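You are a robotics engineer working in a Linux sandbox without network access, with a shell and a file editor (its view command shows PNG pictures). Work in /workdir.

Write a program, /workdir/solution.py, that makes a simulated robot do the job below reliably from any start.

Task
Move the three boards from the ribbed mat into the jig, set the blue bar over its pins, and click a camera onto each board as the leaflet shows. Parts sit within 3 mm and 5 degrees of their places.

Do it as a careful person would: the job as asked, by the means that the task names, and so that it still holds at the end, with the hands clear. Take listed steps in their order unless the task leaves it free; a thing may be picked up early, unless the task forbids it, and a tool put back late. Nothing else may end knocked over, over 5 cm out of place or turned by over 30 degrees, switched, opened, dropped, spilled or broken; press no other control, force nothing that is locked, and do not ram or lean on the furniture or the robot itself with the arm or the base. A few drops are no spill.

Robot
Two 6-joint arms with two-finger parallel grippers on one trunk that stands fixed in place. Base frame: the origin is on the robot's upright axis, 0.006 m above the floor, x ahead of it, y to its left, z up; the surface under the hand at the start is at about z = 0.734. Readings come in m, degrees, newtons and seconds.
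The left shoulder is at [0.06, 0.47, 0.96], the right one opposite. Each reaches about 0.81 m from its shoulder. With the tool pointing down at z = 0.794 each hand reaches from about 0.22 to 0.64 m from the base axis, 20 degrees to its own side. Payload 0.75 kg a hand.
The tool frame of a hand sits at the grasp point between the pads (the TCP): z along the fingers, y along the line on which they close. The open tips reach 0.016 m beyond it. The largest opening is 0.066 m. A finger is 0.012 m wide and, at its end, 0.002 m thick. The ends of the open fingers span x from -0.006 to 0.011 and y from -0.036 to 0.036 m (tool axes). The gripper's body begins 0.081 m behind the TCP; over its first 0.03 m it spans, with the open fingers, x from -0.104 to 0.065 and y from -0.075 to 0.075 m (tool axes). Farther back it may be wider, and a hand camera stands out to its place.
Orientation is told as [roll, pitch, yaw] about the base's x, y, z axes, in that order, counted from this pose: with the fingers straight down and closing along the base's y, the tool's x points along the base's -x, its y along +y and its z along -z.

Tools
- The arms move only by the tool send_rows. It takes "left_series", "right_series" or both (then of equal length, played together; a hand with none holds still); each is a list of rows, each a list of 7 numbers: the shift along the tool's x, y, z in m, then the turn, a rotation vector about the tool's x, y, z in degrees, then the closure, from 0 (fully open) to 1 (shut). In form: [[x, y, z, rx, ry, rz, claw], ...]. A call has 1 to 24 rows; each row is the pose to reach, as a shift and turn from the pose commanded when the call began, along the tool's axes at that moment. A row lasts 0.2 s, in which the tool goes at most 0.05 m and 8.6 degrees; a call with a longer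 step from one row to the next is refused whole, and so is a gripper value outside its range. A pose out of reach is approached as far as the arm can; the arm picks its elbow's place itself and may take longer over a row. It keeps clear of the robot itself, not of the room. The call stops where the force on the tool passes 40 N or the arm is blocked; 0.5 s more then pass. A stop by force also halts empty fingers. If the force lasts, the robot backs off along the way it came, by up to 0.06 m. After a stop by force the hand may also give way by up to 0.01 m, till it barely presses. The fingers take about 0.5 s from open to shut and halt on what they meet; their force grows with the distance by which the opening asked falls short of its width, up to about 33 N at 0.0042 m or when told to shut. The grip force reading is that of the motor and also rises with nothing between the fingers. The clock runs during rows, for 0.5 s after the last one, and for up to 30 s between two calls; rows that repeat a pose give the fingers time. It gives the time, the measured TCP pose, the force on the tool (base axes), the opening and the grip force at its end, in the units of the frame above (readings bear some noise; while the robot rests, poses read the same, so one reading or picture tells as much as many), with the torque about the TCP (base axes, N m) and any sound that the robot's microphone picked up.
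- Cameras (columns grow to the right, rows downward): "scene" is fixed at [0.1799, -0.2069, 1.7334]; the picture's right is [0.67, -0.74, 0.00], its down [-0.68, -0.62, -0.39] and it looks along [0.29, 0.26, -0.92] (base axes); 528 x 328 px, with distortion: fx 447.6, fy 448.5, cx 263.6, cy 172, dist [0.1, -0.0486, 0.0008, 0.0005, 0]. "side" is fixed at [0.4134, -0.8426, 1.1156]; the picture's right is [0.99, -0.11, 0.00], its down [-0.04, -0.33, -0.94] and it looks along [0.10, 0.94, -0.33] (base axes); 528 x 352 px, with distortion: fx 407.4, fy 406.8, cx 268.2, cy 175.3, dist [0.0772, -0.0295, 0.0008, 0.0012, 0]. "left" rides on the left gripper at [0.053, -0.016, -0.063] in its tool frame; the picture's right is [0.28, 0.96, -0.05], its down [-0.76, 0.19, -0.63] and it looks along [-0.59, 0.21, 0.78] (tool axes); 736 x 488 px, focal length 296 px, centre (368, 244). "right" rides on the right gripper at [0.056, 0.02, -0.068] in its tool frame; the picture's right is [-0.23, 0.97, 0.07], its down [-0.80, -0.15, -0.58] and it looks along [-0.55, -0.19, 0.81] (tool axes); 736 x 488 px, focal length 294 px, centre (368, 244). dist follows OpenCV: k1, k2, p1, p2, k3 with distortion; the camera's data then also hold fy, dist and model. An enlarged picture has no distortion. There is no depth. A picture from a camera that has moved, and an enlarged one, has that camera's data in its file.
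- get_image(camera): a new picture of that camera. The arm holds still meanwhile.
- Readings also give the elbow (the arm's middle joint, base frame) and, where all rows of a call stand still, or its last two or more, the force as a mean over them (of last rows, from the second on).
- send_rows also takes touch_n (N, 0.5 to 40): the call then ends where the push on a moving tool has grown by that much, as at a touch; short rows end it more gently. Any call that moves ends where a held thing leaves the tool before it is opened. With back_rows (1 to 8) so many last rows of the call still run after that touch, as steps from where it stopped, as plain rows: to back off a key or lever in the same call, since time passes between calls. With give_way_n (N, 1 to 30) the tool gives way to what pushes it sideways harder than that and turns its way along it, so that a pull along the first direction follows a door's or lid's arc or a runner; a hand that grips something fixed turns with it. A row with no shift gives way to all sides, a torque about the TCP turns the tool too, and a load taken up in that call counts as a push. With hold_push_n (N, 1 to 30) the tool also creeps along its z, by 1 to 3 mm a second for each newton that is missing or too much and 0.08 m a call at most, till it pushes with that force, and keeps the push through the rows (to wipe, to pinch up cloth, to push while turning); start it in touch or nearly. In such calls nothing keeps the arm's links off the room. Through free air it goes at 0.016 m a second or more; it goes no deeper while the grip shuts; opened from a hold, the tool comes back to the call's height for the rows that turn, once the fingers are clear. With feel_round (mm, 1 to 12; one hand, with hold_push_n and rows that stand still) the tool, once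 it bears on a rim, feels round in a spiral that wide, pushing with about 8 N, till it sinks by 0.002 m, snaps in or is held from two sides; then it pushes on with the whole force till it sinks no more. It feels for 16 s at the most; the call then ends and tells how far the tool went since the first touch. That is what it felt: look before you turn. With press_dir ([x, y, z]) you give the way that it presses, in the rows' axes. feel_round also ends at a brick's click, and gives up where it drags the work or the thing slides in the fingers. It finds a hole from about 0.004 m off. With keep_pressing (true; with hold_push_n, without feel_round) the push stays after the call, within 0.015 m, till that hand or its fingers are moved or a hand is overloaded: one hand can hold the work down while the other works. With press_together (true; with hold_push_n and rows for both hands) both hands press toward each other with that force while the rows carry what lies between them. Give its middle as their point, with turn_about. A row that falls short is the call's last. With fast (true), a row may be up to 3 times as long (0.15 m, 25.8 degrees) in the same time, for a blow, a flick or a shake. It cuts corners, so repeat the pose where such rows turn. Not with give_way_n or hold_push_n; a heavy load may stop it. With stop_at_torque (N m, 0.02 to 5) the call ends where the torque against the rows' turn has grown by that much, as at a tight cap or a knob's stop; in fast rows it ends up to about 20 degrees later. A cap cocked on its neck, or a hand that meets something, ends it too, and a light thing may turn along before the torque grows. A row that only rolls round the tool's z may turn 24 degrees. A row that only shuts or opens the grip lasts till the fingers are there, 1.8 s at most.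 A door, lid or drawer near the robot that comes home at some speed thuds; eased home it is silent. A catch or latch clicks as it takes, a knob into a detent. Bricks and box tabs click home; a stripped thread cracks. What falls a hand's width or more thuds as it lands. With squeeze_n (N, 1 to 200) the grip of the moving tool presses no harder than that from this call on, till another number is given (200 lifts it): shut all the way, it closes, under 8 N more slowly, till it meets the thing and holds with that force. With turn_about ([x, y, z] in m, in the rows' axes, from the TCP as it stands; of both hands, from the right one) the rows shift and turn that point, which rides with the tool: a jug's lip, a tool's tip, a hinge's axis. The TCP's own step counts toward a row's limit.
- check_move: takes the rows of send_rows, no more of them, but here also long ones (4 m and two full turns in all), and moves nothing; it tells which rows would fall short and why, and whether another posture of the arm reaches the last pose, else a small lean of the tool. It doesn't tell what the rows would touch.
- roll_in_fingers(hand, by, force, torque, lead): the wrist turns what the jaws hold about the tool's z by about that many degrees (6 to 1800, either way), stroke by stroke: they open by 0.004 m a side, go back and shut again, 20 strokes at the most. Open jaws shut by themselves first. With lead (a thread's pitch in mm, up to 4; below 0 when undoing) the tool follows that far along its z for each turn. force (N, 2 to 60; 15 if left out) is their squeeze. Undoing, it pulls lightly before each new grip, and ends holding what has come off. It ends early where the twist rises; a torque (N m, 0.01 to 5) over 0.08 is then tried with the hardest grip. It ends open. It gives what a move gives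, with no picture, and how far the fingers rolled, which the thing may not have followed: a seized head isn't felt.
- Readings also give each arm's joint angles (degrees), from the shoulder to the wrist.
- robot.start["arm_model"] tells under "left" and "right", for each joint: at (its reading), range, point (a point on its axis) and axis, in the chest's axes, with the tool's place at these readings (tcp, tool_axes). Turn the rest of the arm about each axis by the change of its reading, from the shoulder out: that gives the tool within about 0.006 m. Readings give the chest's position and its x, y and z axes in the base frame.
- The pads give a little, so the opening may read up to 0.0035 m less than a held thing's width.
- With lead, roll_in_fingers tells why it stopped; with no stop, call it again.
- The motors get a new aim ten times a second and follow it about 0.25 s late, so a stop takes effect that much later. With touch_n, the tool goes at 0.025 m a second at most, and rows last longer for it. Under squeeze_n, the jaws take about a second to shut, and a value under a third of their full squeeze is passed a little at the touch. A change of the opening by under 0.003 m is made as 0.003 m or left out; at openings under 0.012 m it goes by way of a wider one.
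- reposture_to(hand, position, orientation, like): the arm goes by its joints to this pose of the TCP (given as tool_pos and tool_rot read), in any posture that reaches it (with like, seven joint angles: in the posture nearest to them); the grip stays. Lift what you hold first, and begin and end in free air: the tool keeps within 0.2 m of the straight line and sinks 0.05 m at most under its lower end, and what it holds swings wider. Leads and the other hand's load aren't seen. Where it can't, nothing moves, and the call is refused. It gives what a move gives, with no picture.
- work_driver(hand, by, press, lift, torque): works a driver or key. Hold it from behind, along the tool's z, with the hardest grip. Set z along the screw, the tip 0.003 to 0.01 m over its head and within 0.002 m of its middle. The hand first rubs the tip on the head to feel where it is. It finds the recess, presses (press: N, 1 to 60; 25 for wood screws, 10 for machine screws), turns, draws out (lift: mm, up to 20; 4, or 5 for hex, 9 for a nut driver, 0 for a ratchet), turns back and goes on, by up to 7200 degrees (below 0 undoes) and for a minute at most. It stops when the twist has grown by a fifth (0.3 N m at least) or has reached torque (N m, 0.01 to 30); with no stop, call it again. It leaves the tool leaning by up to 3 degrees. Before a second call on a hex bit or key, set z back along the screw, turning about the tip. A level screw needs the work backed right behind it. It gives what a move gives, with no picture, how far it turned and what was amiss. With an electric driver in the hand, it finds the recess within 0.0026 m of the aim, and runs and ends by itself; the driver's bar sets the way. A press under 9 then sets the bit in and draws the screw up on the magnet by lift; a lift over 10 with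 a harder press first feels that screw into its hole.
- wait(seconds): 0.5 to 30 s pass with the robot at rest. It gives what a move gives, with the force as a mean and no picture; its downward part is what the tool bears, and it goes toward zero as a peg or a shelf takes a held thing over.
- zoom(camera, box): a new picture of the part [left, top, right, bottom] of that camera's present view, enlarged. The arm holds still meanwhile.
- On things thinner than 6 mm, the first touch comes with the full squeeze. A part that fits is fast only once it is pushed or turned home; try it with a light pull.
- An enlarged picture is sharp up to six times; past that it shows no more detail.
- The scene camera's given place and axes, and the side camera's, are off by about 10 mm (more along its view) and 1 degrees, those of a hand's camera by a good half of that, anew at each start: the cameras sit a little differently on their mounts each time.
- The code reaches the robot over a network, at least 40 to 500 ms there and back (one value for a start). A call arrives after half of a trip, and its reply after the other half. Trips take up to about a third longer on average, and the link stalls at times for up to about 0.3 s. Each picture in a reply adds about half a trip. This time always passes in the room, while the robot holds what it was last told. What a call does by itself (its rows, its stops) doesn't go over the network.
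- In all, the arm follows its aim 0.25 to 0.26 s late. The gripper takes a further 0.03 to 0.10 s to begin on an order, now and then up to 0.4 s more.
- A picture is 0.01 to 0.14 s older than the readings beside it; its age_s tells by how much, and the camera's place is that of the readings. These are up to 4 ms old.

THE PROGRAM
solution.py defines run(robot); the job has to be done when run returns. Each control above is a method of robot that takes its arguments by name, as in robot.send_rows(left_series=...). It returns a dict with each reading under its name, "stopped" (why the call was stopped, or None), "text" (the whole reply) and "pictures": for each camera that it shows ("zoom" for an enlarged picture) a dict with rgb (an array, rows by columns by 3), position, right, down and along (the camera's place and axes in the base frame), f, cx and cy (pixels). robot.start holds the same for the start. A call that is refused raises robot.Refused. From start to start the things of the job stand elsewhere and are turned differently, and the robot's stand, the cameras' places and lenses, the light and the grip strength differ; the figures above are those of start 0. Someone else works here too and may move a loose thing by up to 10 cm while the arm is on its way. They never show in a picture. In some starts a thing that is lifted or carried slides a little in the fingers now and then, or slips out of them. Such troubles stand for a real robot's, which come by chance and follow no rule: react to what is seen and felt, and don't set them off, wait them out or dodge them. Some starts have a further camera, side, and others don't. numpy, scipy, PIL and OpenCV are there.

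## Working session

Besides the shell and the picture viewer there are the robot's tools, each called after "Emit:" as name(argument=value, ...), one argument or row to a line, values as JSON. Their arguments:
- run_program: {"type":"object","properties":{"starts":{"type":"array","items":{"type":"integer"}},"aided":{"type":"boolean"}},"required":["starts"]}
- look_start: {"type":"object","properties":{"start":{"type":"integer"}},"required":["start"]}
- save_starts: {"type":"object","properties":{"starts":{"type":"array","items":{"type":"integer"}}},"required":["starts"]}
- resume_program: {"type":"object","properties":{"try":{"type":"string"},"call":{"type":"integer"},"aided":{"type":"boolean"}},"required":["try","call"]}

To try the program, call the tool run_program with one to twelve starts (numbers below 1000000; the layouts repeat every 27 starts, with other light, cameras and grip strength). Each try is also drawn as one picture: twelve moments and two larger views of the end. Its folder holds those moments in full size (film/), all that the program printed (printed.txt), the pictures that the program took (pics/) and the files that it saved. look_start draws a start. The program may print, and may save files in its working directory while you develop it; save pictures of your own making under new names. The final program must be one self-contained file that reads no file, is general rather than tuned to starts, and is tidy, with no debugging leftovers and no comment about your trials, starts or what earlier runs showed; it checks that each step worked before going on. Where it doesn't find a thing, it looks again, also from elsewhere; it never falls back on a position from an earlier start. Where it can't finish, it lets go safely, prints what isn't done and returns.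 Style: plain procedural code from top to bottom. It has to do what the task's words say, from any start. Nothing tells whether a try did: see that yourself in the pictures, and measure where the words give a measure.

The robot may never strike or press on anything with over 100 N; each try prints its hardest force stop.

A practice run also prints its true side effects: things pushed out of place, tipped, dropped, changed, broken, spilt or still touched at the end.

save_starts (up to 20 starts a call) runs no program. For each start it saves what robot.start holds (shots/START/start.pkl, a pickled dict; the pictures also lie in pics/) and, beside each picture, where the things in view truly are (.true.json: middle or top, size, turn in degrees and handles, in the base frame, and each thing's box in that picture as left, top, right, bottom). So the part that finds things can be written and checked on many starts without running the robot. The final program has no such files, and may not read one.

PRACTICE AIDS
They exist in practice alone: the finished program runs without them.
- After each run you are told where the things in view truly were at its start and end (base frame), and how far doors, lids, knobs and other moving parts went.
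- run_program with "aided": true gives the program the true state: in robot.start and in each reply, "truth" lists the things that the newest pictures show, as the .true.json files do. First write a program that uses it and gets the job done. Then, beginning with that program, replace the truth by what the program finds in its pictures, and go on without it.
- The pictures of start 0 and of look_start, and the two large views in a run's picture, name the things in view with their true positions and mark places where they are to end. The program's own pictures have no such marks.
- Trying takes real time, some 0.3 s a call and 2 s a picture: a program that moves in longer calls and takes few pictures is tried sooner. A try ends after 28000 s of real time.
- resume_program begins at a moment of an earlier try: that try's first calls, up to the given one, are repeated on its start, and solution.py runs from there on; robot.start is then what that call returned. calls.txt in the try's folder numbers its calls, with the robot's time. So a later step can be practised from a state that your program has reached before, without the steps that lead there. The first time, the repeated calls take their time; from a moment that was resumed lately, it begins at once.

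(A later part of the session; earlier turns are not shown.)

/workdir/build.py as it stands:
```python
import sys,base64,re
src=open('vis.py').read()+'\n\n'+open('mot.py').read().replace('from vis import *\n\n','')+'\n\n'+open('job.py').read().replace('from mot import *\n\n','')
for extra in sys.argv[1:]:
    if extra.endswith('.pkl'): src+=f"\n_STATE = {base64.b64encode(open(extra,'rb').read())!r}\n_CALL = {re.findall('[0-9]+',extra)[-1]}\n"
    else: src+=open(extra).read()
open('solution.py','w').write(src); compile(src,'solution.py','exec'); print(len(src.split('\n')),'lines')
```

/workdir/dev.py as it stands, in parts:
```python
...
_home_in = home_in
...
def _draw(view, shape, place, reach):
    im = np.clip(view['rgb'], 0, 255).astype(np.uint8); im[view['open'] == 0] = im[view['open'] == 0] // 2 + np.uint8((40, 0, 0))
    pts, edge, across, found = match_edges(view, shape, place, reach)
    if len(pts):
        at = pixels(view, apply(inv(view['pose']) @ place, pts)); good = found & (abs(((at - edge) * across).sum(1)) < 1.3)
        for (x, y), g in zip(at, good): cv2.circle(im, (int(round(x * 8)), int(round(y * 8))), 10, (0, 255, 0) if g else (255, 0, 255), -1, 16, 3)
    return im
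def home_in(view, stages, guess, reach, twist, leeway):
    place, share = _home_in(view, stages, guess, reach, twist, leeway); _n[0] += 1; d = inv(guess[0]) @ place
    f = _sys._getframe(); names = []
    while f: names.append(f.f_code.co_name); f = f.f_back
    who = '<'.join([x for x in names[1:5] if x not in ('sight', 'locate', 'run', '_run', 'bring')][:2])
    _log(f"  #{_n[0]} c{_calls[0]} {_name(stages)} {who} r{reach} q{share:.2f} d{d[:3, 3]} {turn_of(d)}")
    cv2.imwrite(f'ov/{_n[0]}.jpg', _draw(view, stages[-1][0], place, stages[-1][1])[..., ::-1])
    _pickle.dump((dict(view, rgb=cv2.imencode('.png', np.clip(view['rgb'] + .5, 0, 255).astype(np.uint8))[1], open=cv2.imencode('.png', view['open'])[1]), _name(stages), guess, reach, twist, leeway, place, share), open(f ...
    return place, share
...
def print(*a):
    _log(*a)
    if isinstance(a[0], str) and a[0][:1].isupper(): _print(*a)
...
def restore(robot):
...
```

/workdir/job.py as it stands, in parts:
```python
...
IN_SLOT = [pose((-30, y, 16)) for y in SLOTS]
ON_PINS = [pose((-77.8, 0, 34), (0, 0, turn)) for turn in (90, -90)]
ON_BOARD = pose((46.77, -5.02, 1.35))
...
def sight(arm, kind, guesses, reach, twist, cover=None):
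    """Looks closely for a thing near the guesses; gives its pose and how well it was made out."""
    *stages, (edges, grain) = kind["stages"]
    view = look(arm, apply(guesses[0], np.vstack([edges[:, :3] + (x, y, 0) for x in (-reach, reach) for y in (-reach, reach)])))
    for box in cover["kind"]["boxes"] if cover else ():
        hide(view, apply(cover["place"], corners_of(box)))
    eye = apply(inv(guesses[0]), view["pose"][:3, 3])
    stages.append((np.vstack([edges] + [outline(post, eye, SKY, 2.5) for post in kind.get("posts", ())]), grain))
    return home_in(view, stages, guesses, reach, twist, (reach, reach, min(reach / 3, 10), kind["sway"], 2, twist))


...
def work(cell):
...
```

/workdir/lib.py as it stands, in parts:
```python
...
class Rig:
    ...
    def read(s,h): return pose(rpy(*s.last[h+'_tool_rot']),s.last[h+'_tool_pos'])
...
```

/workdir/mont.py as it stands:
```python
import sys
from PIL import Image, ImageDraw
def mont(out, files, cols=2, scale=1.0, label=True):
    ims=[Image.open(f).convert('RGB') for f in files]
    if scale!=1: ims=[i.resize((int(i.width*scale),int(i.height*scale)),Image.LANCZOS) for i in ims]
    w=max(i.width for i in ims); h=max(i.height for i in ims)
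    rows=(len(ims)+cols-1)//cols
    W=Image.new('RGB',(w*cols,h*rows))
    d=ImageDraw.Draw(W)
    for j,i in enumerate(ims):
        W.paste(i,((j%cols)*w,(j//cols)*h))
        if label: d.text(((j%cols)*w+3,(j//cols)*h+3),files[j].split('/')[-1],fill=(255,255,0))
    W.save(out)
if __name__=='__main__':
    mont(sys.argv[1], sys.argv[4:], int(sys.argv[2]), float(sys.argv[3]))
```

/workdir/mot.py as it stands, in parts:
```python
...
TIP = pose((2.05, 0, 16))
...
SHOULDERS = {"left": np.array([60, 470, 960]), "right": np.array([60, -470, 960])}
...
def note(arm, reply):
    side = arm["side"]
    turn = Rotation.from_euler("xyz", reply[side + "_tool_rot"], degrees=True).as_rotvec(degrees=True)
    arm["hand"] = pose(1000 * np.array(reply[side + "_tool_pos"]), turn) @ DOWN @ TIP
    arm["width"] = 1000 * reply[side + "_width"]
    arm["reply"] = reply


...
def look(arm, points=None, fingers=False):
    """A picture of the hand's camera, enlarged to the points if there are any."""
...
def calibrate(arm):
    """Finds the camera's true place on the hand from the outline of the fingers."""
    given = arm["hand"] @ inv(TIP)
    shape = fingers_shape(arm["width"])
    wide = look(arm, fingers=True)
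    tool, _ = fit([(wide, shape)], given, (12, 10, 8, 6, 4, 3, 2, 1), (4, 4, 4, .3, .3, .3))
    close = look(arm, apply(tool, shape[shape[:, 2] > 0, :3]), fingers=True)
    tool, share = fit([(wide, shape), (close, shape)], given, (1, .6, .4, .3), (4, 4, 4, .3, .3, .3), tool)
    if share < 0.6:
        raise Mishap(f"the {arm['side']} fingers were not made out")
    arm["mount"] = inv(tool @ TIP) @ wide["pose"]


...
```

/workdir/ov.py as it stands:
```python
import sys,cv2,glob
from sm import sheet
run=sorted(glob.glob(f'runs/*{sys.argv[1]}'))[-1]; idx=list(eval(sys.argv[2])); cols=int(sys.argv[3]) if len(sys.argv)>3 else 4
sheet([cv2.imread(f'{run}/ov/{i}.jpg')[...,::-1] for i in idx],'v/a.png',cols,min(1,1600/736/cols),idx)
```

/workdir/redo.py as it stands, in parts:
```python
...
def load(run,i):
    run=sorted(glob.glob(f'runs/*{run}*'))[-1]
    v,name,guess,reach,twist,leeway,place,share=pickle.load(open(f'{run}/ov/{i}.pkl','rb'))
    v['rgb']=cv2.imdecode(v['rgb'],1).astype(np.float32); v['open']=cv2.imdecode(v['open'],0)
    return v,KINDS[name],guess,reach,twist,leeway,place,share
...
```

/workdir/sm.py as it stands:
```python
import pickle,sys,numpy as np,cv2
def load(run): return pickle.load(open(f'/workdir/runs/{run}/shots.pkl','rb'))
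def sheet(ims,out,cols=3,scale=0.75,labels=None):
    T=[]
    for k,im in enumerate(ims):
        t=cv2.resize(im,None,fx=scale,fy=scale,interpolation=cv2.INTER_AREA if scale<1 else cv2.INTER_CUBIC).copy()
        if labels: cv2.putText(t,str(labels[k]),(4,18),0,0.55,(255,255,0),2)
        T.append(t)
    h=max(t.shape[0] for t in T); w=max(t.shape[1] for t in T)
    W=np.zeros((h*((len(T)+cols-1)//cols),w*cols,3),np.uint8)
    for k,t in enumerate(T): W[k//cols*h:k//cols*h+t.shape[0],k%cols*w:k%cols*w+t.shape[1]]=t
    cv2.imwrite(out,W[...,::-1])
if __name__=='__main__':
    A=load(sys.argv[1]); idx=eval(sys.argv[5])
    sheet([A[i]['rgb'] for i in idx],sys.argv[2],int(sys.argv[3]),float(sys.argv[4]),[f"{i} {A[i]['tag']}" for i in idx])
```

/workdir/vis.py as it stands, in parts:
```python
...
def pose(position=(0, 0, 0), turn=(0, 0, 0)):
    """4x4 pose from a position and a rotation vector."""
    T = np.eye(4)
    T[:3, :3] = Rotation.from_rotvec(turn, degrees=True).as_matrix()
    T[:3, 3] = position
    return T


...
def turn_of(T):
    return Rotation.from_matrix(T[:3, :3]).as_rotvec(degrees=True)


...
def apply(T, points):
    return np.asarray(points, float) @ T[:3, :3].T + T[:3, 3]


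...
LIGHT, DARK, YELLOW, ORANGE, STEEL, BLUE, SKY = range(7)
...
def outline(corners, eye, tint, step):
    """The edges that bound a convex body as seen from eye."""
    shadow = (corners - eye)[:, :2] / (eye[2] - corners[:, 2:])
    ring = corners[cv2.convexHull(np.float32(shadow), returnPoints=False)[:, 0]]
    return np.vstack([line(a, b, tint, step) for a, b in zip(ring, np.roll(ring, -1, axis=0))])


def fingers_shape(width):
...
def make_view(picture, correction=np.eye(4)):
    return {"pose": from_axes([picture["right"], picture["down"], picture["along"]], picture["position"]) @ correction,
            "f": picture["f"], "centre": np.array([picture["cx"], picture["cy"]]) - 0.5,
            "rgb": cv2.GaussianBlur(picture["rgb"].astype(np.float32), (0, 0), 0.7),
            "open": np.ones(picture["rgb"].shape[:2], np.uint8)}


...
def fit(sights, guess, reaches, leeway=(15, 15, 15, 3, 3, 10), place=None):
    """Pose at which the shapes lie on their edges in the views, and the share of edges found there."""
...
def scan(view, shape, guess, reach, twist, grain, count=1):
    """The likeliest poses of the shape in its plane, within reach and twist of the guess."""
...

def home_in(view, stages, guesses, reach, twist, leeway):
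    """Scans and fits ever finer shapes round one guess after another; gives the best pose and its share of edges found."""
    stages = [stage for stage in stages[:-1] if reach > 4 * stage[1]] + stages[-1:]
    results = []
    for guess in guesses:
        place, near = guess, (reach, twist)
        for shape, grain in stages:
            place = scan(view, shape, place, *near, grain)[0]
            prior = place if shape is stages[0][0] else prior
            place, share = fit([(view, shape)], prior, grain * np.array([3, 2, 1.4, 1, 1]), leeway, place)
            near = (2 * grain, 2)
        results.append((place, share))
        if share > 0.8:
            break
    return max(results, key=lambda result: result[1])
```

Emit:
run_program(
  starts=[14,21],
)

```text
start 14: the program ran to its end; ended at 7 s after 5 calls; force stops 0; side effects: none; picture: runs/027_start14/film.png
truly, at the start (base frame, m): terminal board middle [0.518, 0.286, 0.756], turned 64.0 degrees; terminal board middle [0.489, 0.171, 0.756], turned 72.0 degrees; terminal board middle [0.432, 0.088, 0.756], turned 80.0 degrees; hold-down bar middle [0.352, -0.24, 0.745], turned 71.0 degrees; scanner camera module middle [0.478, -0.401, 0.754], turned -95.0 degrees; scanner camera module middle [0.482, -0.45, 0.754], turned -87.0 degrees; scanner camera module middle [0.525, -0.4, 0.754], turned -72.0 degrees; scanner camera module middle [0.536, -0.443, 0.754], turned -83.0 degrees; third receipt printer middle [0.337, 0.105, 0.761], turned to -12.8 degrees (shut 0.0, open 40.0); second receipt printer middle [0.398, 0.201, 0.761], turned to -12.9 degrees (shut 0.0, open 40.0); ribbed foam mat middle [0.513, 0.169, 0.744], turned -111.0 degrees; first receipt printer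 middle [0.433, 0.329, 0.761], turned to -12.9 degrees (shut 0.0, open 40.0); module rest middle [0.505, -0.422, 0.744], turned -84.0 degrees
truly, at the end (base frame, m): terminal board middle [0.518, 0.286, 0.756], turned 64.0 degrees; terminal board middle [0.489, 0.171, 0.756], turned 72.0 degrees; terminal board middle [0.432, 0.088, 0.756], turned 80.0 degrees; hold-down bar middle [0.352, -0.24, 0.745], turned 71.0 degrees; scanner camera module middle [0.478, -0.401, 0.754], turned -95.0 degrees; scanner camera module middle [0.482, -0.45, 0.754], turned -87.0 degrees; scanner camera module middle [0.525, -0.4, 0.754], turned -72.0 degrees; scanner camera module middle [0.536, -0.443, 0.754], turned -83.0 degrees; first receipt printer middle [0.433, 0.329, 0.761], turned to -12.9 degrees (shut 0.0, open 40.0); second receipt printer middle [0.398, 0.201, 0.761], turned to -12.9 degrees (shut 0.0, open 40.0); module rest middle [0.505, -0.422, 0.744], turned -84.0 degrees
truly, parts that move: third receipt printer turns from 0 (shut) to 40 (open) degrees: -12.8 at the start, -12.8 to -12.8 on the way, -12.8 at the end; second receipt printer turns from 0 (shut) to 40 (open) degrees: -12.9 at the start, -12.9 to -12.9 on the way, -12.9 at the end; first receipt printer turns from 0 (shut) to 40 (open) degrees: -12.9 at the start, -12.9 to -12.9 on the way, -12.9 at the end
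959, in set_up
    _cell = _set_up(robot); return _cell
  File "solution.py", line 896, in set_up
    calibrate(arm)
    ~~~~~~~~~^^^^^
  File "solution.py", line 438, in calibrate
    raise Mishap(f"the {arm['side']} fingers were not made out")
<run_path>.Mishap: the left fingers were not made out

real 3 cpu 0

start 21: the program ran to its end; ended at 1141 s after 619 calls; force stops 0; side effects: none; picture: runs/027_start21/film.png
truly, at the start (base frame, m): terminal board middle [0.466, 0.261, 0.758], turned 80.0 degrees; terminal board middle [0.466, 0.17, 0.758], turned 88.0 degrees; terminal board middle [0.475, 0.061, 0.758], turned 96.0 degrees; hold-down bar middle [0.355, -0.304, 0.747], turned -102.0 degrees; scanner camera module middle [0.454, -0.392, 0.756], turned 66.0 degrees; scanner camera module middle [0.44, -0.441, 0.756], turned -111.0 degrees; scanner camera module middle [0.505, -0.409, 0.756], turned -121.0 degrees; scanner camera module middle [0.489, -0.457, 0.756], turned -109.0 degrees; third receipt printer middle [0.38, 0.052, 0.763], turned to -12.9 degrees (shut 0.0, open 40.0); second receipt printer middle [0.37, 0.175, 0.763], turned to -12.9 degrees (shut 0.0, open 40.0); module rest middle [0.473, -0.424, 0.746], turned -108.0 degrees; first receipt printer middle [0.372, 0.279, 0.763], turned to -12.9 degrees (shut 0.0, open 40.0); ribbed foam mat middle [0.507, 0.164, 0.746], turned -94.0 degrees; carton of sim holders middle [0.776, -0.532, 0.876], turned -106.0 degrees; carton of aerial films middle [0.777, -0.528, 0.821], turned -101.0 degrees
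truly, at the end (base frame, m): terminal board middle [0.514, -0.262, 0.762], turned -94.0 degrees; terminal board middle [0.526, -0.079, 0.762], turned -94.0 degrees; terminal board middle [0.52, -0.171, 0.762], turned -94.0 degrees; hold-down bar middle [0.473, -0.166, 0.772], turned -94.0 degrees; scanner camera module middle [0.454, -0.392, 0.756], turned 66.0 degrees; scanner camera module middle [0.44, -0.441, 0.756], turned -111.0 degrees; scanner camera module middle [0.505, -0.409, 0.756], turned -121.0 degrees; scanner camera module middle [0.489, -0.457, 0.756], turned -109.0 degrees; third receipt printer middle [0.614, -0.18, 0.774], turned to -0.0 degrees (shut 0.0, open 40.0); first receipt printer middle [0.607, -0.271, 0.774], turned to -0.0 degrees (shut 0.0, open 40.0); second receipt printer middle [0.62, -0.086, 0.774], turned to -0.0 degrees (shut 0.0, open 40.0); module rest middle [0.473, -0.424, 0.746], turned -108.0 degrees; camera leaflet middle [0.798, -0.196, 0.871], turned -95.0 degrees
truly, parts that move: third receipt printer turns from 0 (shut) to 40 (open) degrees: -12.9 at the start, -85 to 0.4 on the way, -0 at the end; second receipt printer turns from 0 (shut) to 40 (open) degrees: -12.9 at the start, -85 to 2.2 on the way, -0 at the end; first receipt printer turns from 0 (shut) to 40 (open) degrees: -12.9 at the start, -85 to 0.2 on the way, -0 at the end
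Trying again, as the jig was not seen where it was expected
Trying again, as the jig was not seen where it was expected
Trying again, as the jig was not seen where it was expected
Trying again, as the bar is not on its seat
Trying again, as the bar is not on its seat
Trying again, as the bar is not on its seat
Trying again, as the bar is not on its seat
Trying again, as the bar is not on its seat
Trying again, as the bar is not on its seat
    checkpoint(cell, kind['name']); return _bring(cell, kind, *a)
                                           ~~~~~~^^^^^^^^^^^^^^^^
  File "solution.py", line 880, in bring
    raise Mishap(f"the {kind['name']} could not be put in its place")
<run_path>.Mishap: the bar could not be put in its place

real 745 cpu 65
```

```bash
cd /workdir && grep -v nudge runs/027_start21/log.txt | grep -v "pick r\|check_hold" | cut -c1-150 | head -90
```

```text
  #1 c12 board discover<survey r7.5 q0.86 d[-0.4 -0.2 -1.8] [-1.  -0.2 -0. ]
  #2 c13 board discover<survey r7.5 q0.86 d[-0.5  0.4 -2.3] [-1.   0.1 -0.2]
  #3 c14 board discover<survey r7.5 q0.26 d[ 7.1  1.4 -0.7] [ -1.2   0.4 175.8]
  #4 c19 board discover<survey r7.5 q0.93 d[0.6 0.3 0.5] [ 0.6 -0.5  1. ]
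  #5 c20 jig discover<survey r15 q0.56 d[ 0.2 -0.  -0.4] [  0.   -0.1 180. ]
  #6 c24 bar discover<survey r10 q1.00 d[-1.2  0.5 -1.3] [-0.  -1.4 -0.5]
  #7 c25 module rest discover<survey r10 q0.92 d[ 0.1  0.  -0.1] [-0.1 -0.9 -0.1]
== state 25 board cpu 5
plan board [471.7 263.6 760.1] cost 7.7 left lean 10 flip ('spot', [270.0, -50.0, 744.0], -90)
plan board [466.1 173.4 758.1] cost 7.6 left lean 10 flip ('spot', [270.0, -50.0, 744.0], -90)
plan board [472.7  49.7 754.4] cost 7.7 left lean -15 normal ('spot', [290.0, -100.0, 744.0], 90)
plan board [271.6 -49.6 743.9] cost 1.8 right lean 15 flip 
== state 71 set_in cpu 8
  #20 c74 jig set_in<set_in r30 q0.32 d[-20.1   4.    1.5] [ 0.6 -0.4 -0.8]
Trying again, as the jig was not seen where it was expected
plan board [532.3 -94.  903.6] cost 6.8 right lean 16 flip 
== state 76 set_in cpu 9
  #22 c79 jig set_in<set_in r30 q0.31 d[-20.    4.2   1.6] [ 0.7 -0.4 -0.8]
Trying again, as the jig was not seen where it was expected
plan board [531.3 -92.  904.6] cost 12.8 right lean 16 flip 
== state 81 set_in cpu 10
  #24 c84 jig set_in<set_in r30 q0.31 d[19.1  3.9  2.5] [ 0.7 -0.6 -0.7]
Trying again, as the jig was not seen where it was expected
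plan board [532.3 -91.3 904.6] cost 14.4 right lean 16 flip ('spot', [310.0, -125.0, 744.0], -105)
plan board [ 309.9 -125.2  748.3] cost 1.4 right lean 15 flip 
== state 113 set_in cpu 13
  #32 c116 jig set_in<set_in r30 q0.78 d[3.  3.8 1.5] [ 0.7 -0.3 -0.8]
  #34 c119 jig set_in<set_in r8 q0.74 d[1.8 2.2 0.3] [-0.4 -0.3 -0. ]
  #36 c122 jig set_in<set_in r6 q0.70 d[-0.5  0.5  0.3] [0.  0.4 0.4]
  #38 c127 jig set_in<set_in r2 q0.70 d[0.  0.  0.1] [ 0.1 -0.1 -0.1]
descent board [-0.  -0.2 11.2] [-0.2 -0.1  0.2]
  #40 c130 jig set_in<set_in r2 q0.64 d[0.  0.4 0.1] [-0.1  0.3  0.2]
descent board [-0.1 -0.6  5. ] [-0.2 -0.3  0.1]
  #42 c134 jig set_in<set_in r3 q0.62 d[ 0.2 -0.3  0.3] [-0.2 -0.1  0. ]
seated board [-0.5 -0.9  0.3] [ 0.  -0.2  0.2]
  #43 c138 board set_in<set_in r6 q0.94 d[-0.7 -0.7 -0.3] [ 0.1 -0.2  0. ]
  #44 c139 jig set_in<set_in r6 q0.68 d[-0.8 -0.5 -0.4] [ 0.1 -0.1 -0. ]
check board [-0.8 -0.9  0.3] [-0.1 -0.   0.1]
== state 139 board cpu 16
plan board [471.7 263.6 760.1] cost 7.4 left lean 15 flip ('spot', [270.0, -75.0, 744.0], -90)
plan board [472.7  49.7 754.4] cost 6.2 left lean -15 normal ('spot', [290.0, 50.0, 744.0], -90)
plan board [290.1  51.3 744. ] cost 1.6 right lean -5 normal 
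== state 188 set_in cpu 19
  #57 c191 jig set_in<set_in r30 q0.69 d[-0.4 -0.3 -1.2] [0.1 0.6 0.1]
  #59 c194 jig set_in<set_in r8 q0.71 d[2.2 1.6 0.8] [0.1 0.  0. ]
  #61 c197 jig set_in<set_in r6 q0.66 d[0.6 1.1 0.4] [0.  0.1 0.3]
  #63 c204 jig set_in<set_in r2 q0.68 d[ 0.2 -0.1  0.3] [-0.  -0.1  0. ]
descent board [ 0.1  0.2 10.3] [0.4 0.  0. ]
  #65 c211 jig set_in<set_in r2 q0.70 d[ 0.1  0.2 -0.1] [ 0.1 -0.  -0. ]
descent board [-0.5 -0.9  5.9] [-0.2  0.1  0.1]
  #67 c216 jig set_in<set_in r3 q0.80 d[ 0.1 -0.   0.1] [-0.1  0.   0.1]
seated board [-0.2 -0.3 -0. ] [-0.3  0.   0. ]
  #68 c220 board set_in<set_in r6 q0.95 d[-0.8 -0.6 -0.3] [ 0.3 -0.2 -0. ]
  #69 c221 jig set_in<set_in r6 q0.68 d[-0.8 -0.3 -0.3] [-0.   0.1 -0.1]
check board [-0.2 -0.8  0.1] [-0.  -0.1  0.1]
== state 221 board cpu 23
plan board [471.7 263.6 760.1] cost 5.4 left lean 10 flip ('spot', [290.0, 0.0, 744.0], 90)
plan board [290.5   1.7 744.4] cost 1.2 right lean -5 normal 
== state 265 set_in cpu 25
  #82 c268 jig set_in<set_in r30 q0.59 d[-2.4 -0.8 -2.1] [ 0.4  0.3 -0.2]
  #84 c271 jig set_in<set_in r8 q0.61 d[2.6 1.  0.1] [-0.2 -0.2 -0.1]
  #86 c274 jig set_in<set_in r6 q0.70 d[0.4 1.3 0.1] [ 0.1 -0.2  0.3]
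  #88 c280 jig set_in<set_in r2 q0.76 d[ 0.3 -0.1  0.3] [ 0.1  0.1 -0.1]
descent board [-1.1 -0.2  9.9] [-0.1  0.2 -0. ]
  #90 c287 jig set_in<set_in r2 q0.74 d[ 0.   0.1 -0.1] [-0.  -0.1  0. ]
descent board [0.5 0.6 5.4] [ 0.2 -0.2 -0.1]
  #92 c291 jig set_in<set_in r3 q0.79 d[ 0.4 -0.   0.2] [0. 0. 0.]
seated board [-0.1  0.1  0.4] [-0.1  0.  -0.1]
  #93 c295 board set_in<set_in r6 q0.98 d[-1.1 -0.7 -0.1] [-0.1 -0.2  0. ]
  #94 c296 jig set_in<set_in r6 q0.71 d[-1.1 -0.5 -0.5] [-0.2  0.  -0. ]
check board [-0.2 -0.1  0.3] [-0.  -0.2 -0.1]
== state 296 bar cpu 30
plan bar [ 349.5 -319.2  757.8] cost 0.6 right lean -10 normal 
== state 314 set_in cpu 31
  #101 c317 jig set_in<set_in r30 q0.71 d[-4.5 -2.  -2.3] [0.  0.2 0.3]
  #103 c320 jig set_in<set_in r8 q0.71 d[ 0.7  0.6 -0.2] [-0.   0.1  0. ]
  #105 c323 jig set_in<set_in r6 q0.68 d[0.6 0.1 0.2] [-0.   0.1 -0.1]
  #107 c326 jig set_in<set_in r2 q0.67 d[0.4 0.6 0. ] [ 0.1 -0.4  0.1]
descent bar [ 0.6 -0.9 25.7] [-0.6 -0.3 -0.2]
  #109 c329 jig set_in<set_in r2 q0.63 d[ 0.3  0.2 -0. ] [ 0. -0. -0.]
descent bar [-0.3 -0.  17.1] [-0.7 -0.4 -0.1]
  #111 c336 jig set_in<set_in r2 q0.64 d[ 0.4 -0.1  0.1] [ 0. -0. -0.]
descent bar [-0.   0.9 10.1] [-0.5 -0.3 -0.1]
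  #113 c340 jig set_in<set_in r3 q0.60 d[0.2 0.4 0.1] [0.2 0.1 0.1]
seated bar [-1.   0.6 -1.2] [-0.7 -0.6 -0. ]
  #114 c344 bar set_in<set_in r6 q0.90 d[ 1.2 -1.6 -1.3] [ 0.  -0.2  0.1]
  #115 c345 jig set_in<set_in r6 q0.64 d[-1.3 -0.6 -0.4] [-0.1 -0.  -0. ]
check bar [-0.5  0.3 -2.2] [-0.7 -0.7 -0. ]
Trying again, as the bar is not on its seat
  #116 c353 bar discover<survey r10 q0.77 d[-2.3 -1.1  5.1] [ 0.  -1.5 -0.4]
```

```bash
cd /workdir && grep "check bar\|seated bar" runs/027_start21/log.txt; ls runs/027_start14/pics; python mont.py v/a.png 2 1 runs/027_start21/ov/5.jpg runs/027_start21/ov/114.jpg runs/027_start14/pics/00[3-9]*.png
```

```text
seated bar [-1.   0.6 -1.2] [-0.7 -0.6 -0. ]
check bar [-0.5  0.3 -2.2] [-0.7 -0.7 -0. ]
seated bar [-0.9  0.3 -1.6] [-1.1 -0.8  0. ]
check bar [-0.3  0.3 -2.8] [-1.1 -1.   0. ]
seated bar [-0.9  0.1 -1.3] [-1.2 -0.6 -0.1]
check bar [-0.4  0.4 -2.5] [-1.2 -0.8  0. ]
seated bar [-1.2  0.4 -1.8] [-1.2 -0.9  0. ]
check bar [-0.4  0.3 -2.7] [-1.4 -0.9  0.1]
seated bar [ 0.4 -0.  -0.9] [ 0.7  0.4 -0. ]
check bar [-0.1  0.2 -2. ] [0.8 0.7 0.2]
seated bar [-1.   0.4 -1.5] [-1.1 -0.6 -0. ]
check bar [-0.4  0.4 -2.5] [-1.1 -0.8  0. ]
000_left.json
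000_left.png
000_right.json
000_right.png
000_scene.json
000_scene.png
000_side.json
000_side.png
005_left.json
005_left.png
006_zoom.json
006_zoom.png
```

View /workdir/v/a.png

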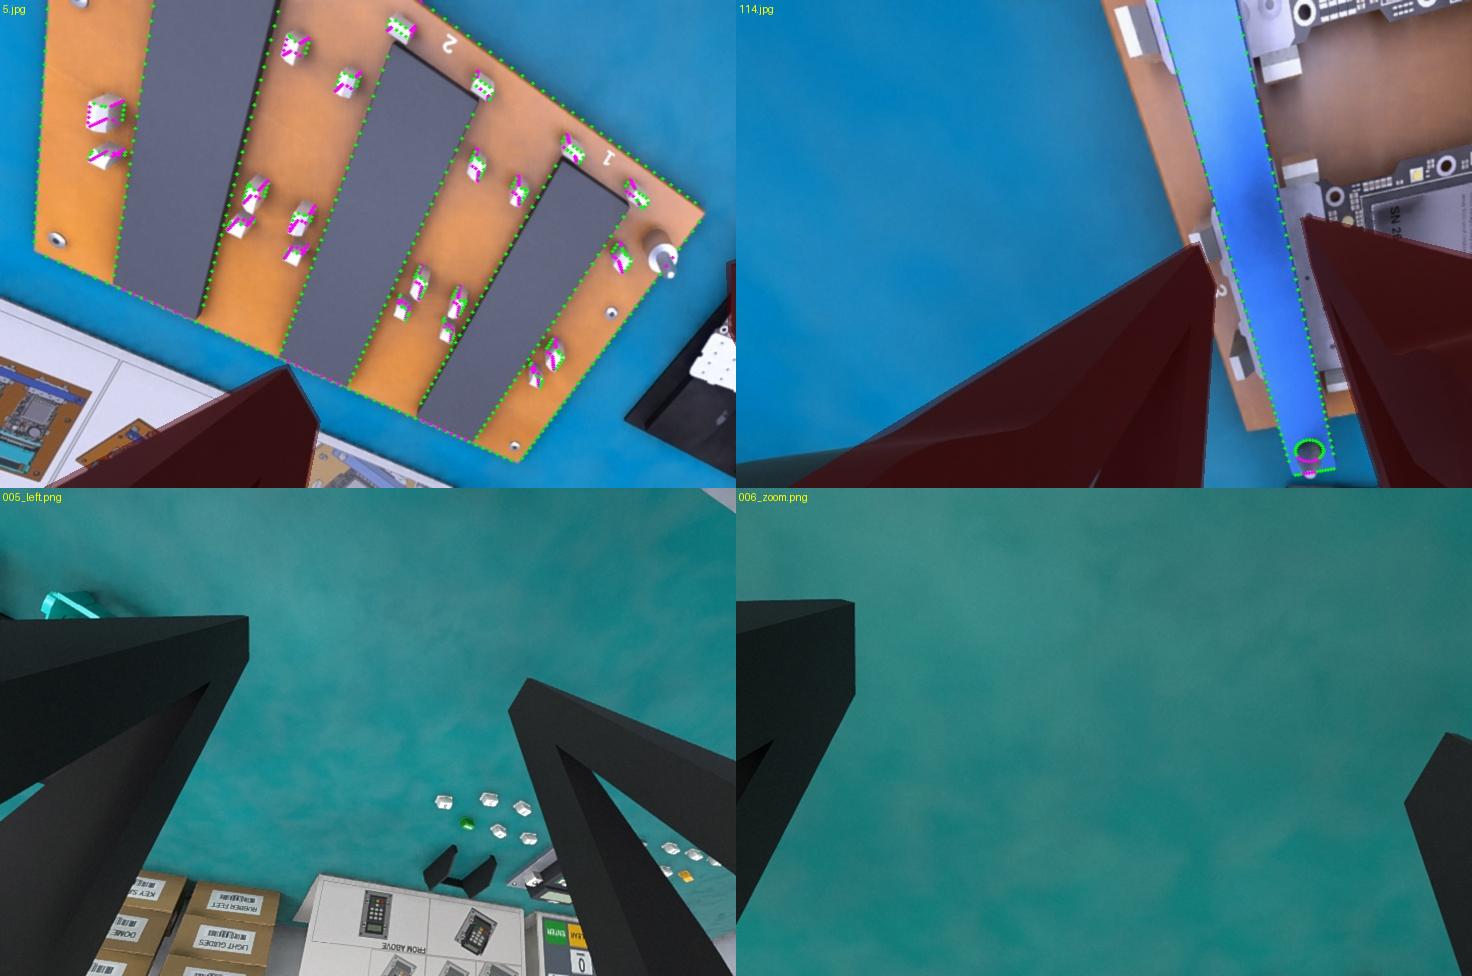

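```bash
cd /workdir && cat > t1.py <<'E'
from job import *
import pickle,json,dbg
np.set_printoptions(suppress=True,precision=2,linewidth=200)
def pic(f):
    p=json.load(open(f+'.json')); p['rgb']=cv2.imread(f+'.png')[...,::-1]; return p
print(open('runs/027_start14/pics/005_left.json').read()[:600])
S=pickle.load(open('shots/14/start.pkl','rb'))
arm={'side':'left'}; note(arm,S); mount=inv(arm['hand'])@make_view(S['pictures']['left'])['pose']; print(arm['width'],mount[:3,3])
wide=make_view(pic('runs/027_start14/pics/005_left')); close=make_view(pic('runs/027_start14/pics/006_zoom'))
given=wide['pose']@inv(mount)@inv(TIP); shape=fingers_shape(arm['width'])
tool,sh=fit([(wide, shape)], given, (12, 10, 8, 6, 4, 3, 2, 1), (4, 4, 4, .3, .3, .3)); d=inv(given)@tool; print(sh,d[:3,3],turn_of(d))
tool,sh=fit([(wide, shape), (close, shape)], given, (1, .6, .4, .3), (4, 4, 4, .3, .3, .3), tool); d=inv(given)@tool; print(sh,d[:3,3],turn_of(d))
exec(open('dev.py').read().split('def home_in')[0].split('_home_in = home_in')[1])
cv2.imwrite('v/a.png',np.hstack([_draw(wide,shape,tool,.3),_draw(close,shape,tool,.3)])[...,::-1])
E
python t1.py
```

```text
{"position": [0.2543, 0.5084, 1.0277], "right": [-0.232, 0.9724, 0.0242], "down": [0.7753, 0.1698, 0.6083], "along": [0.5874, 0.1598, -0.7934], "f": 314.4, "cx": 368.0, "cy": 244.0, "age_s": 0.03}
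65.9 [ 44.67 -10.14 -78.86]
0.455 [7.91 1.78 5.61] [0.02 0.01 0.02]
0.42696629213483145 [7.91 1.81 5.79] [0.06 0.03 0.02]
```

View /workdir/v/a.png

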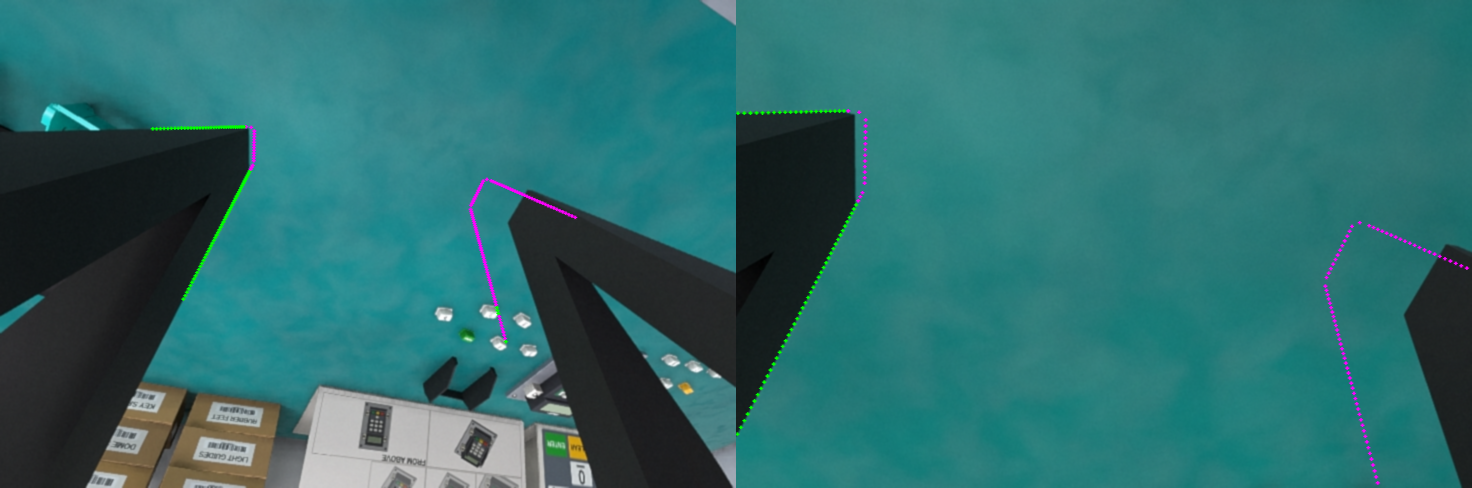

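```bash
cd /workdir && cat > t1.py <<'E'
from job import *
import pickle,time
np.set_printoptions(suppress=True,precision=1,linewidth=200)
D=[];t=time.time()
for i in list(range(30))+[54,55,1000,1001]:
  S=pickle.load(open(f'shots/{i}/start.pkl','rb')); o=''
  for side in SHOULDERS:
    arm={'side':side}; note(arm,S); wide=make_view(S['pictures'][side]); given=arm['hand']@inv(TIP); shape=fingers_shape(arm['width'])
    R=[fit([(wide, shape)], given, (12, 10, 8, 6, 4, 3, 2, 1), (8,8,8, .3, .3, .3),given@pose(s)) for s in product((-7,0,7),repeat=3)]
    tool,sh=max(R,key=lambda r:r[1]); d=inv(given)@tool; D.append(np.r_[d[:3,3],turn_of(d)])
    if sh<.9 or sum(r[1]>.8 for r in R)<14: print(i,side,round(sh,2),sum(r[1]>.8 for r in R),d[:3,3],turn_of(d))
np.set_printoptions(precision=2);print(np.mean(D,0),np.std(D,0),abs(np.array(D)).max(0),(time.time()-t)/68)
E
python t1.py
```

```text
0 left 0.88 23 [-1.7  0.9  1.7] [ 0.3 -0.  -0.3]
1 left 0.83 19 [-1.8 -5.   5.8] [ 0.1  0.  -0. ]
1 right 1.0 7 [13.6 -2.7 -5.5] [-0.2  0.1 -0.1]
3 left 0.9 12 [  9.3  -1.9 -10.6] [-0.1 -0.1  0.3]
4 right 0.99 5 [  5.3   7.1 -18.4] [ 0.1 -0.1 -0.1]
5 left 0.84 22 [-3.7  1.5  4.8] [0.1 0.  0. ]
7 left 0.84 20 [ 0.9 -5.7  3. ] [ 0.2 -0.  -0.2]
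7 right 1.0 7 [-6.1  1.  -9. ] [-0.2  0.1  0.2]
11 left 0.89 24 [-5.7  0.2 11.9] [-0.1 -0.   0.2]
11 right 1.0 13 [-5.7 -5.2 -1.8] [-0.1 -0.1  0.1]
12 left 0.92 13 [ 5.5 -2.  -5.7] [ 0.3  0.  -0.3]
13 left 1.0 10 [11.6 -1.2 -7.9] [ 0.1 -0.  -0.3]
14 left 0.92 3 [ 13.7   4.9 -10.4] [ 0.1 -0.  -0.1]
16 left 0.82 12 [ 4.7 -4.2 -9. ] [0.1 0.  0.1]
18 left 0.84 11 [ 7.8 -5.6 -6.2] [-0.   0.1  0.1]
20 left 0.82 16 [ 2.5 -3.1 -5.4] [-0.  -0.   0.1]
21 left 0.86 15 [ 7.2 -2.5  5. ] [ 0.2  0.  -0.3]
22 left 0.87 20 [3.9 1.1 4. ] [-0.1 -0.1  0.2]
23 left 0.96 5 [ 13.2  -1.4 -13.2] [ 0.1 -0.1 -0. ]
26 left 0.88 17 [ 1.  -5.4 -2.8] [-0.  -0.   0.1]
28 left 0.92 10 [ 6.8 -7.4 -5.7] [-0.1 -0.   0.2]
29 left 0.98 13 [ 1.5 -2.5 10.5] [-0.2 -0.   0.2]
54 right 0.99 12 [ 4.3  5.1 -8.7] [-0.1 -0.1 -0. ]
[ 1.64 -0.7  -0.93  0.01 -0.   -0.01] [5.04 3.59 6.21 0.15 0.06 0.2 ] [13.71  7.68 18.45  0.39  0.15  0.54] 0.2977045564090504
```

```bash
cd /workdir && python - <<'E'
s=open('mot.py').read()
s=s.replace('''    shape = fingers_shape(arm["width"])
    wide = look(arm, fingers=True)
    tool, _ = fit([(wide, shape)], given, (12, 10, 8, 6, 4, 3, 2, 1), (4, 4, 4, .3, .3, .3))
''','''    shape, leeway = fingers_shape(arm["width"]), (6, 6, 8, .3, .3, .3)
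    wide = look(arm, fingers=True)
    tool, _ = max((fit([(wide, shape)], given, (12, 10, 8, 6, 4, 3, 2, 1), leeway, given @ pose(shift))
                   for shift in product((-15, -5, 5, 15), repeat=3)), key=lambda result: result[1])
''').replace("(1, .6, .4, .3), (4, 4, 4, .3, .3, .3), tool)","(1, .6, .4, .3), leeway, tool)")
open('mot.py','w').write(s)
s=open('vis.py').read()
s=s.replace('''def home_in(view, stages, guesses, reach, twist, leeway):''','''def home_in(view, stages, posts, guesses, reach, twist, leeway):''')
s=s.replace('''        place, near = guess, (reach, twist)
        for shape, grain in stages:
            place = scan(view, shape, place, *near, grain)[0]
            prior = place if shape is stages[0][0] else prior
''','''        place, near = guess, (reach, twist)
        for edges, grain in stages:
            eye = apply(inv(place), view["pose"][:3, 3])
            shape = np.vstack([edges] + [outline(post, eye, SKY, 2 + grain) for post in posts])
            place = scan(view, shape, place, *near, grain)[0]
            prior = place if edges is stages[0][0] else prior
''')
open('vis.py','w').write(s)
s=open('job.py').read()
s=s.replace('''    *stages, (edges, grain) = kind["stages"]
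''','''    edges = kind["stages"][-1][0]
''')
s=s.replace('''    eye = apply(inv(guesses[0]), view["pose"][:3, 3])
    stages.append((np.vstack([edges] + [outline(post, eye, SKY, 2.5) for post in kind.get("posts", ())]), grain))
    return home_in(view, stages, guesses, reach, twist, (reach, reach, min(reach / 3, 10), kind["sway"], 2, twist))
''','''    leeway = (reach, reach, min(reach / 3, 10), kind["sway"], 2, twist)
    return home_in(view, kind["stages"], kind.get("posts", ()), guesses, reach, twist, leeway)
''')
s=s.replace("pose((-77.8, 0, 34)","pose((-77.8, 0, 32)")
open('job.py','w').write(s)
s=open('dev.py').read()
s=s.replace("def home_in(view, stages, guess,","def home_in(view, stages, posts, guess,").replace("_home_in(view, stages, guess,","_home_in(view, stages, posts, guess,")
s=s.replace("_draw(view, stages[-1][0], place,","_draw(view, np.vstack([stages[-1][0]] + [outline(p, apply(inv(place), view['pose'][:3, 3]), SKY, 2.6) for p in posts]), place,")
open('dev.py','w').write(s)
E
cat redo.py; grep "== state" runs/027_start21/log.txt | tail -8
cat > x.py <<'E'

def _run(robot):
    cell = restore(robot)
    work(cell)
E
python build.py dev.py runs/027_start21/state314.pkl x.py
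```

```text
"""offline: redo home_in on saved overlays: python redo.py run idx... ; writes v/a.png"""
import sys,pickle,glob
from job import *
from sm import sheet
np.set_printoptions(suppress=True,precision=1)
KINDS={k['name']:k for k in (BOARD,BAR,CAMERA,JIG,REST)}
def draw(view, shape, place, reach):
    im = np.clip(view['rgb'], 0, 255).astype(np.uint8); im[view['open'] == 0] = im[view['open'] == 0] // 2 + np.uint8((40, 0, 0))
    pts, edge, across, found = match_edges(view, shape, place, reach)
    if len(pts):
        at = pixels(view, apply(inv(view['pose']) @ place, pts)); good = found & (abs(((at - edge) * across).sum(1)) < 1.3)
        for (x, y), g in zip(at, good): cv2.circle(im, (int(round(x * 8)), int(round(y * 8))), 10, (0, 255, 0) if g else (255, 0, 255), -1, 16, 3)
    return im
def load(run,i):
    run=sorted(glob.glob(f'runs/*{run}*'))[-1]
    v,name,guess,reach,twist,leeway,place,share=pickle.load(open(f'{run}/ov/{i}.pkl','rb'))
    v['rgb']=cv2.imdecode(v['rgb'],1).astype(np.float32); v['open']=cv2.imdecode(v['open'],0)
    return v,KINDS[name],guess,reach,twist,leeway,place,share
def stages_of(kind,v,guess):
    *stages,(edges,grain)=kind['stages']; eye=apply(inv(guess[0]),v['pose'][:3,3])
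    return stages+[(np.vstack([edges]+[outline(p,eye,SKY,2.5) for p in kind.get('posts',())]),grain)]
if __name__=='__main__':
    ims=[];idx=list(eval(sys.argv[2]))
    for i in idx:
        v,kind,guess,reach,twist,leeway,place,share=load(sys.argv[1],i)
        st=stages_of(kind,v,guess); p,q=home_in(v,st,guess,reach,twist,leeway); d=inv(place)@p
        print(i,kind['name'],f'q {share:.2f}->{q:.2f}',d[:3,3],turn_of(d)); ims.append(draw(v,st[-1][0],p,st[-1][1]))
    cols=int(sys.argv[3]) if len(sys.argv)>3 else 2
    sheet(ims,'v/a.png',cols,min(1,1600/736/cols),idx)
== state 265 set_in cpu 25
== state 296 bar cpu 30
== state 314 set_in cpu 31
== state 367 set_in cpu 37
== state 421 set_in cpu 43
== state 478 set_in cpu 49
== state 527 set_in cpu 55
== state 579 set_in cpu 61
1024 lines
```

Emit:
resume_program(
  try="027_start21",
  call=314,
)

```text
start 21: the program ran to its end; ended at 800 s after 90 calls; force stops 0; side effects: none; picture: runs/028_start21/film.png
truly, at the start (base frame, m): terminal board middle [0.466, 0.261, 0.758], turned 80.0 degrees; terminal board middle [0.466, 0.17, 0.758], turned 88.0 degrees; terminal board middle [0.475, 0.061, 0.758], turned 96.0 degrees; hold-down bar middle [0.355, -0.304, 0.747], turned -102.0 degrees; scanner camera module middle [0.454, -0.392, 0.756], turned 66.0 degrees; scanner camera module middle [0.44, -0.441, 0.756], turned -111.0 degrees; scanner camera module middle [0.505, -0.409, 0.756], turned -121.0 degrees; scanner camera module middle [0.489, -0.457, 0.756], turned -109.0 degrees; third receipt printer middle [0.38, 0.052, 0.763], turned to -12.9 degrees (shut 0.0, open 40.0); second receipt printer middle [0.37, 0.175, 0.763], turned to -12.9 degrees (shut 0.0, open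 40.0); module rest middle [0.473, -0.424, 0.746], turned -108.0 degrees; first receipt printer middle [0.372, 0.279, 0.763], turned to -12.9 degrees (shut 0.0, open 40.0); ribbed foam mat middle [0.507, 0.164, 0.746], turned -94.0 degrees; carton of sim holders middle [0.776, -0.532, 0.876], turned -106.0 degrees; carton of aerial films middle [0.777, -0.528, 0.821], turned -101.0 degrees
truly, at the end (base frame, m): terminal board middle [0.514, -0.262, 0.762], turned -94.0 degrees; terminal board middle [0.526, -0.079, 0.762], turned -94.0 degrees; terminal board middle [0.52, -0.171, 0.762], turned -94.0 degrees; hold-down bar middle [0.473, -0.167, 0.772], turned -94.0 degrees; scanner camera module middle [0.454, -0.392, 0.756], turned 66.0 degrees; scanner camera module middle [0.44, -0.441, 0.756], turned -111.0 degrees; scanner camera module middle [0.565, -0.089, 0.768], turned -95.0 degrees; scanner camera module middle [0.489, -0.457, 0.756], turned -109.0 degrees; second receipt printer middle [0.62, -0.086, 0.774], turned to -0.0 degrees (shut 0.0, open 40.0); third receipt printer middle [0.614, -0.18, 0.774], turned to -0.0 degrees (shut 0.0, open 40.0); first receipt printer middle [0.607, -0.271, 0.774], turned to -0.0 degrees (shut 0.0, open 40.0); camera leaflet middle [0.798, -0.196, 0.871], turned -95.0 degrees; ribbed foam mat middle [0.508, 0.164, 0.746], turned -94.0 degrees; carton of card readers middle [0.798, 0.135, 0.821], turned -41.0 degrees; carton of shield cans middle [0.795, 0.138, 0.766], turned -36.0 degrees; module rest middle [0.473, -0.424, 0.746], turned -108.0 degrees
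truly, parts that move: third receipt printer turns from 0 (shut) to 40 (open) degrees: -12.9 at the start, -85 to 0.4 on the way, -0 at the end; second receipt printer turns from 0 (shut) to 40 (open) degrees: -12.9 at the start, -85 to 2.2 on the way, -0 at the end; first receipt printer turns from 0 (shut) to 40 (open) degrees: -12.9 at the start, -85 to 0.2 on the way, -0 at the end
real 94 cpu 8
```

```bash
cd /workdir && sed -n '/check bar/,$p' runs/028_start21/log.txt | cut -c1-150
```

```text
check bar [-0.3  0.4 -0.4] [-1.1 -0.7  0. ]
  #17 c351 camera discover<survey r2.5 q1.00 d[-0.1 -0.1  0.3] [-0.8  1.  -0.1]
  #18 c352 camera discover<survey r2.5 q1.00 d[-0.2 -0.1  0.2] [-0.6  0.9 -0.2]
  #19 c353 camera discover<survey r2.5 q1.00 d[-0.  -0.  -0.3] [-0.7  1.5 -0.1]
  #20 c354 camera discover<survey r2.5 q1.00 d[0.1 0.2 0.7] [ 0.5 -0.4  0.4]
[('board', array([ 513.6, -265.9,  764.6])), ('board', array([525.5, -85.9, 762.9])), ('board', array([ 520.4, -175.9,  765. ])), ('jig', array([ 547.
== state 354 camera cpu 6
plan camera [ 441.9 -443.1  753.8] cost 2.6 right lean 35 flip 
plan camera [ 491.8 -459.8  750.7] cost 3.5 right lean 20 flip 
plan camera [ 507.1 -413.4  751.2] cost 1.5 right lean 25 flip 
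plan camera [ 443.1 -392.5  751.7] cost 2.1 right lean 25 flip 
  #21 c358 camera pick r30 q1.00 d[ 4.  -2.2  1.1] [-0.3 -0.2 -0.9]
  #22 c360 camera pick r8 q0.95 d[1.1 1.5 1.1] [ 0.  -0.6 -0. ]
  #23 c362 camera pick r4 q0.91 d[1.2 0.7 0.4] [-0.  -0.2  0. ]
    nudge c363 [ 0.3 -0.1 -6.2] miss [ 0.4 -0.1  0. ] spare [36.6] F[-0.9, -0.5, 1.4] w22.0
  #24 c364 camera pick r2 q0.87 d[-0.1 -0.3 -0. ] [ 0.  -0.2  0. ]
    nudge c365 [-0.6 -0.1 -6. ] miss [2.2 0.7 1.9] spare [35.] F[-0.5, 0.9, 1.2] w22.0
    nudge c366 [-2.2 -0.7 -1.9] miss [-0.2  0.2 -0.5] spare [35.7] F[-0.4, -0.6, 1.9] w22.0
  #25 c369 camera check_hold<pick r5 q0.84 d[1.6 0.3 0.9] [ 0.3 -0.2 -0.1]
== state 369 set_in cpu 6
  #26 c371 camera check_hold<carry r5 q0.84 d[ 0.  -0.   0.2] [-0.2 -0.3 -0. ]
  #27 c372 board set_in<set_in r30 q0.82 d[-0.5 -0.2  0.2] [-0.2 -0.4 -0.3]
  #28 c374 camera check_hold<set_in r5 q0.84 d[0.  0.  0.1] [ 0.2 -0.2  0. ]
  #29 c375 board set_in<set_in r8 q0.68 d[1.  1.  0.1] [0.4 0.3 0.1]
  #30 c377 camera check_hold<set_in r5 q0.83 d[ 0. -0.  0.] [ 0.  -0.1 -0. ]
  #31 c378 board set_in<set_in r6 q0.64 d[ 0.4  0.5 -0.1] [ 0.1 -0.2 -0. ]
    nudge c379 [-2.   0.7 -6.4] miss [-0.3 -2.  -0.5] spare [17.3] F[-1.5, -2.6, 1.3] w7.4
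    nudge c380 [0.3 2.  0.5] miss [-0.2  0.3 -1.2] spare [17.3] F[-0.5, -0.4, 0.8] w7.4
    nudge c382 [ 0.2 -0.3  1.2] miss [ 0.1 -0.2  1. ] spare [17.3] F[4.0, 3.3, -1.6] w7.4
  #32 c383 camera check_hold<set_in r5 q0.81 d[-0.  0. -0.] [-0. -0. -0.]
  #33 c384 board set_in<set_in r2 q0.65 d[ 0.2 -0.1 -0.3] [-0.1  0.3  0. ]
descent camera [-0.3 -0.3  7.5] [-0.   0.4 -0.1]
    nudge c386 [ 0.1  0.1 -4.5] miss [-0.2 -0.2  0.6] spare [17.] F[-3.1, -3.5, 1.5] w7.4
    nudge c387 [ 0.2  0.2 -0.6] miss [-0.2 -0.2  0.6] spare [17.] F[0.4, -1.1, 1.3] w7.4
    nudge c388 [ 0.2  0.2 -0.6] miss [-0.2 -0.2  0.6] spare [17.] F[-0.3, -1.3, 0.0] w7.4
    nudge c389 [ 0.2  0.2 -0.6] miss [-0.2 -0.2  0.6] spare [17.] F[-1.3, -0.5, 1.1] w7.4
    nudge c390 [ 0.2  0.2 -0.6] miss [-0.2 -0.2  0.6] spare [17.] F[-0.4, -1.0, 0.8] w7.4
  #34 c391 camera check_hold<set_in r5 q0.81 d[-0.  0. -0.] [ 0.1  0.1 -0. ]
  #35 c392 board set_in<set_in r2 q0.62 d[0.1 0.1 0.1] [ 0.1 -0.1 -0.1]
descent camera [-0.4 -0.3  3.4] [-0.   0.4  0.1]
    nudge c393 [ 0.3  0.2 -1.9] miss [-0.  -0.1  0.1] spare [16.5] F[-4.1, -4.4, 1.8] w7.4
  #36 c394 camera check_hold<set_in r5 q0.81 d[ 0. -0.  0.] [ 0. -0.  0.]
  #37 c395 board set_in<set_in r2 q0.63 d[0.3 0.1 0.1] [ 0.1 -0.  -0. ]
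descent camera [-0.3 -0.3  1.6] [-0.1  0.3  0.2]
    nudge c396 [ 0.3  0.2 -2.1] miss [ 0.2 -0.   2. ] spare [16.3] F[-4.1, -3.7, 2.2] w7.4
  #38 c398 camera check_hold<set_in r5 q0.80 d[-0. -0. -0.] [-0.1  0.1 -0. ]
  #39 c399 board set_in<set_in r3 q0.67 d[0.5 0.3 0.1] [-0.1  0.   0.2]
seated camera [ 0.1 -0.5  1.4] [-0.   0.2 -0. ]
  #40 c403 camera set_in<set_in r6 q0.93 d[-0.2 -0.1 -0.2] [ 0.1 -0.5 -1. ]
  #41 c404 board set_in<set_in r6 q0.79 d[-0.9 -0.6 -0.1] [-0.  -0.1 -0.1]
check camera [ 0.  -0.3  1.4] [ 0.  -0.1 -1.1]
```

```bash
cd /workdir; python ov.py 028_start21 "(24,38,39,40)" 2
```

```text
(no output)
```

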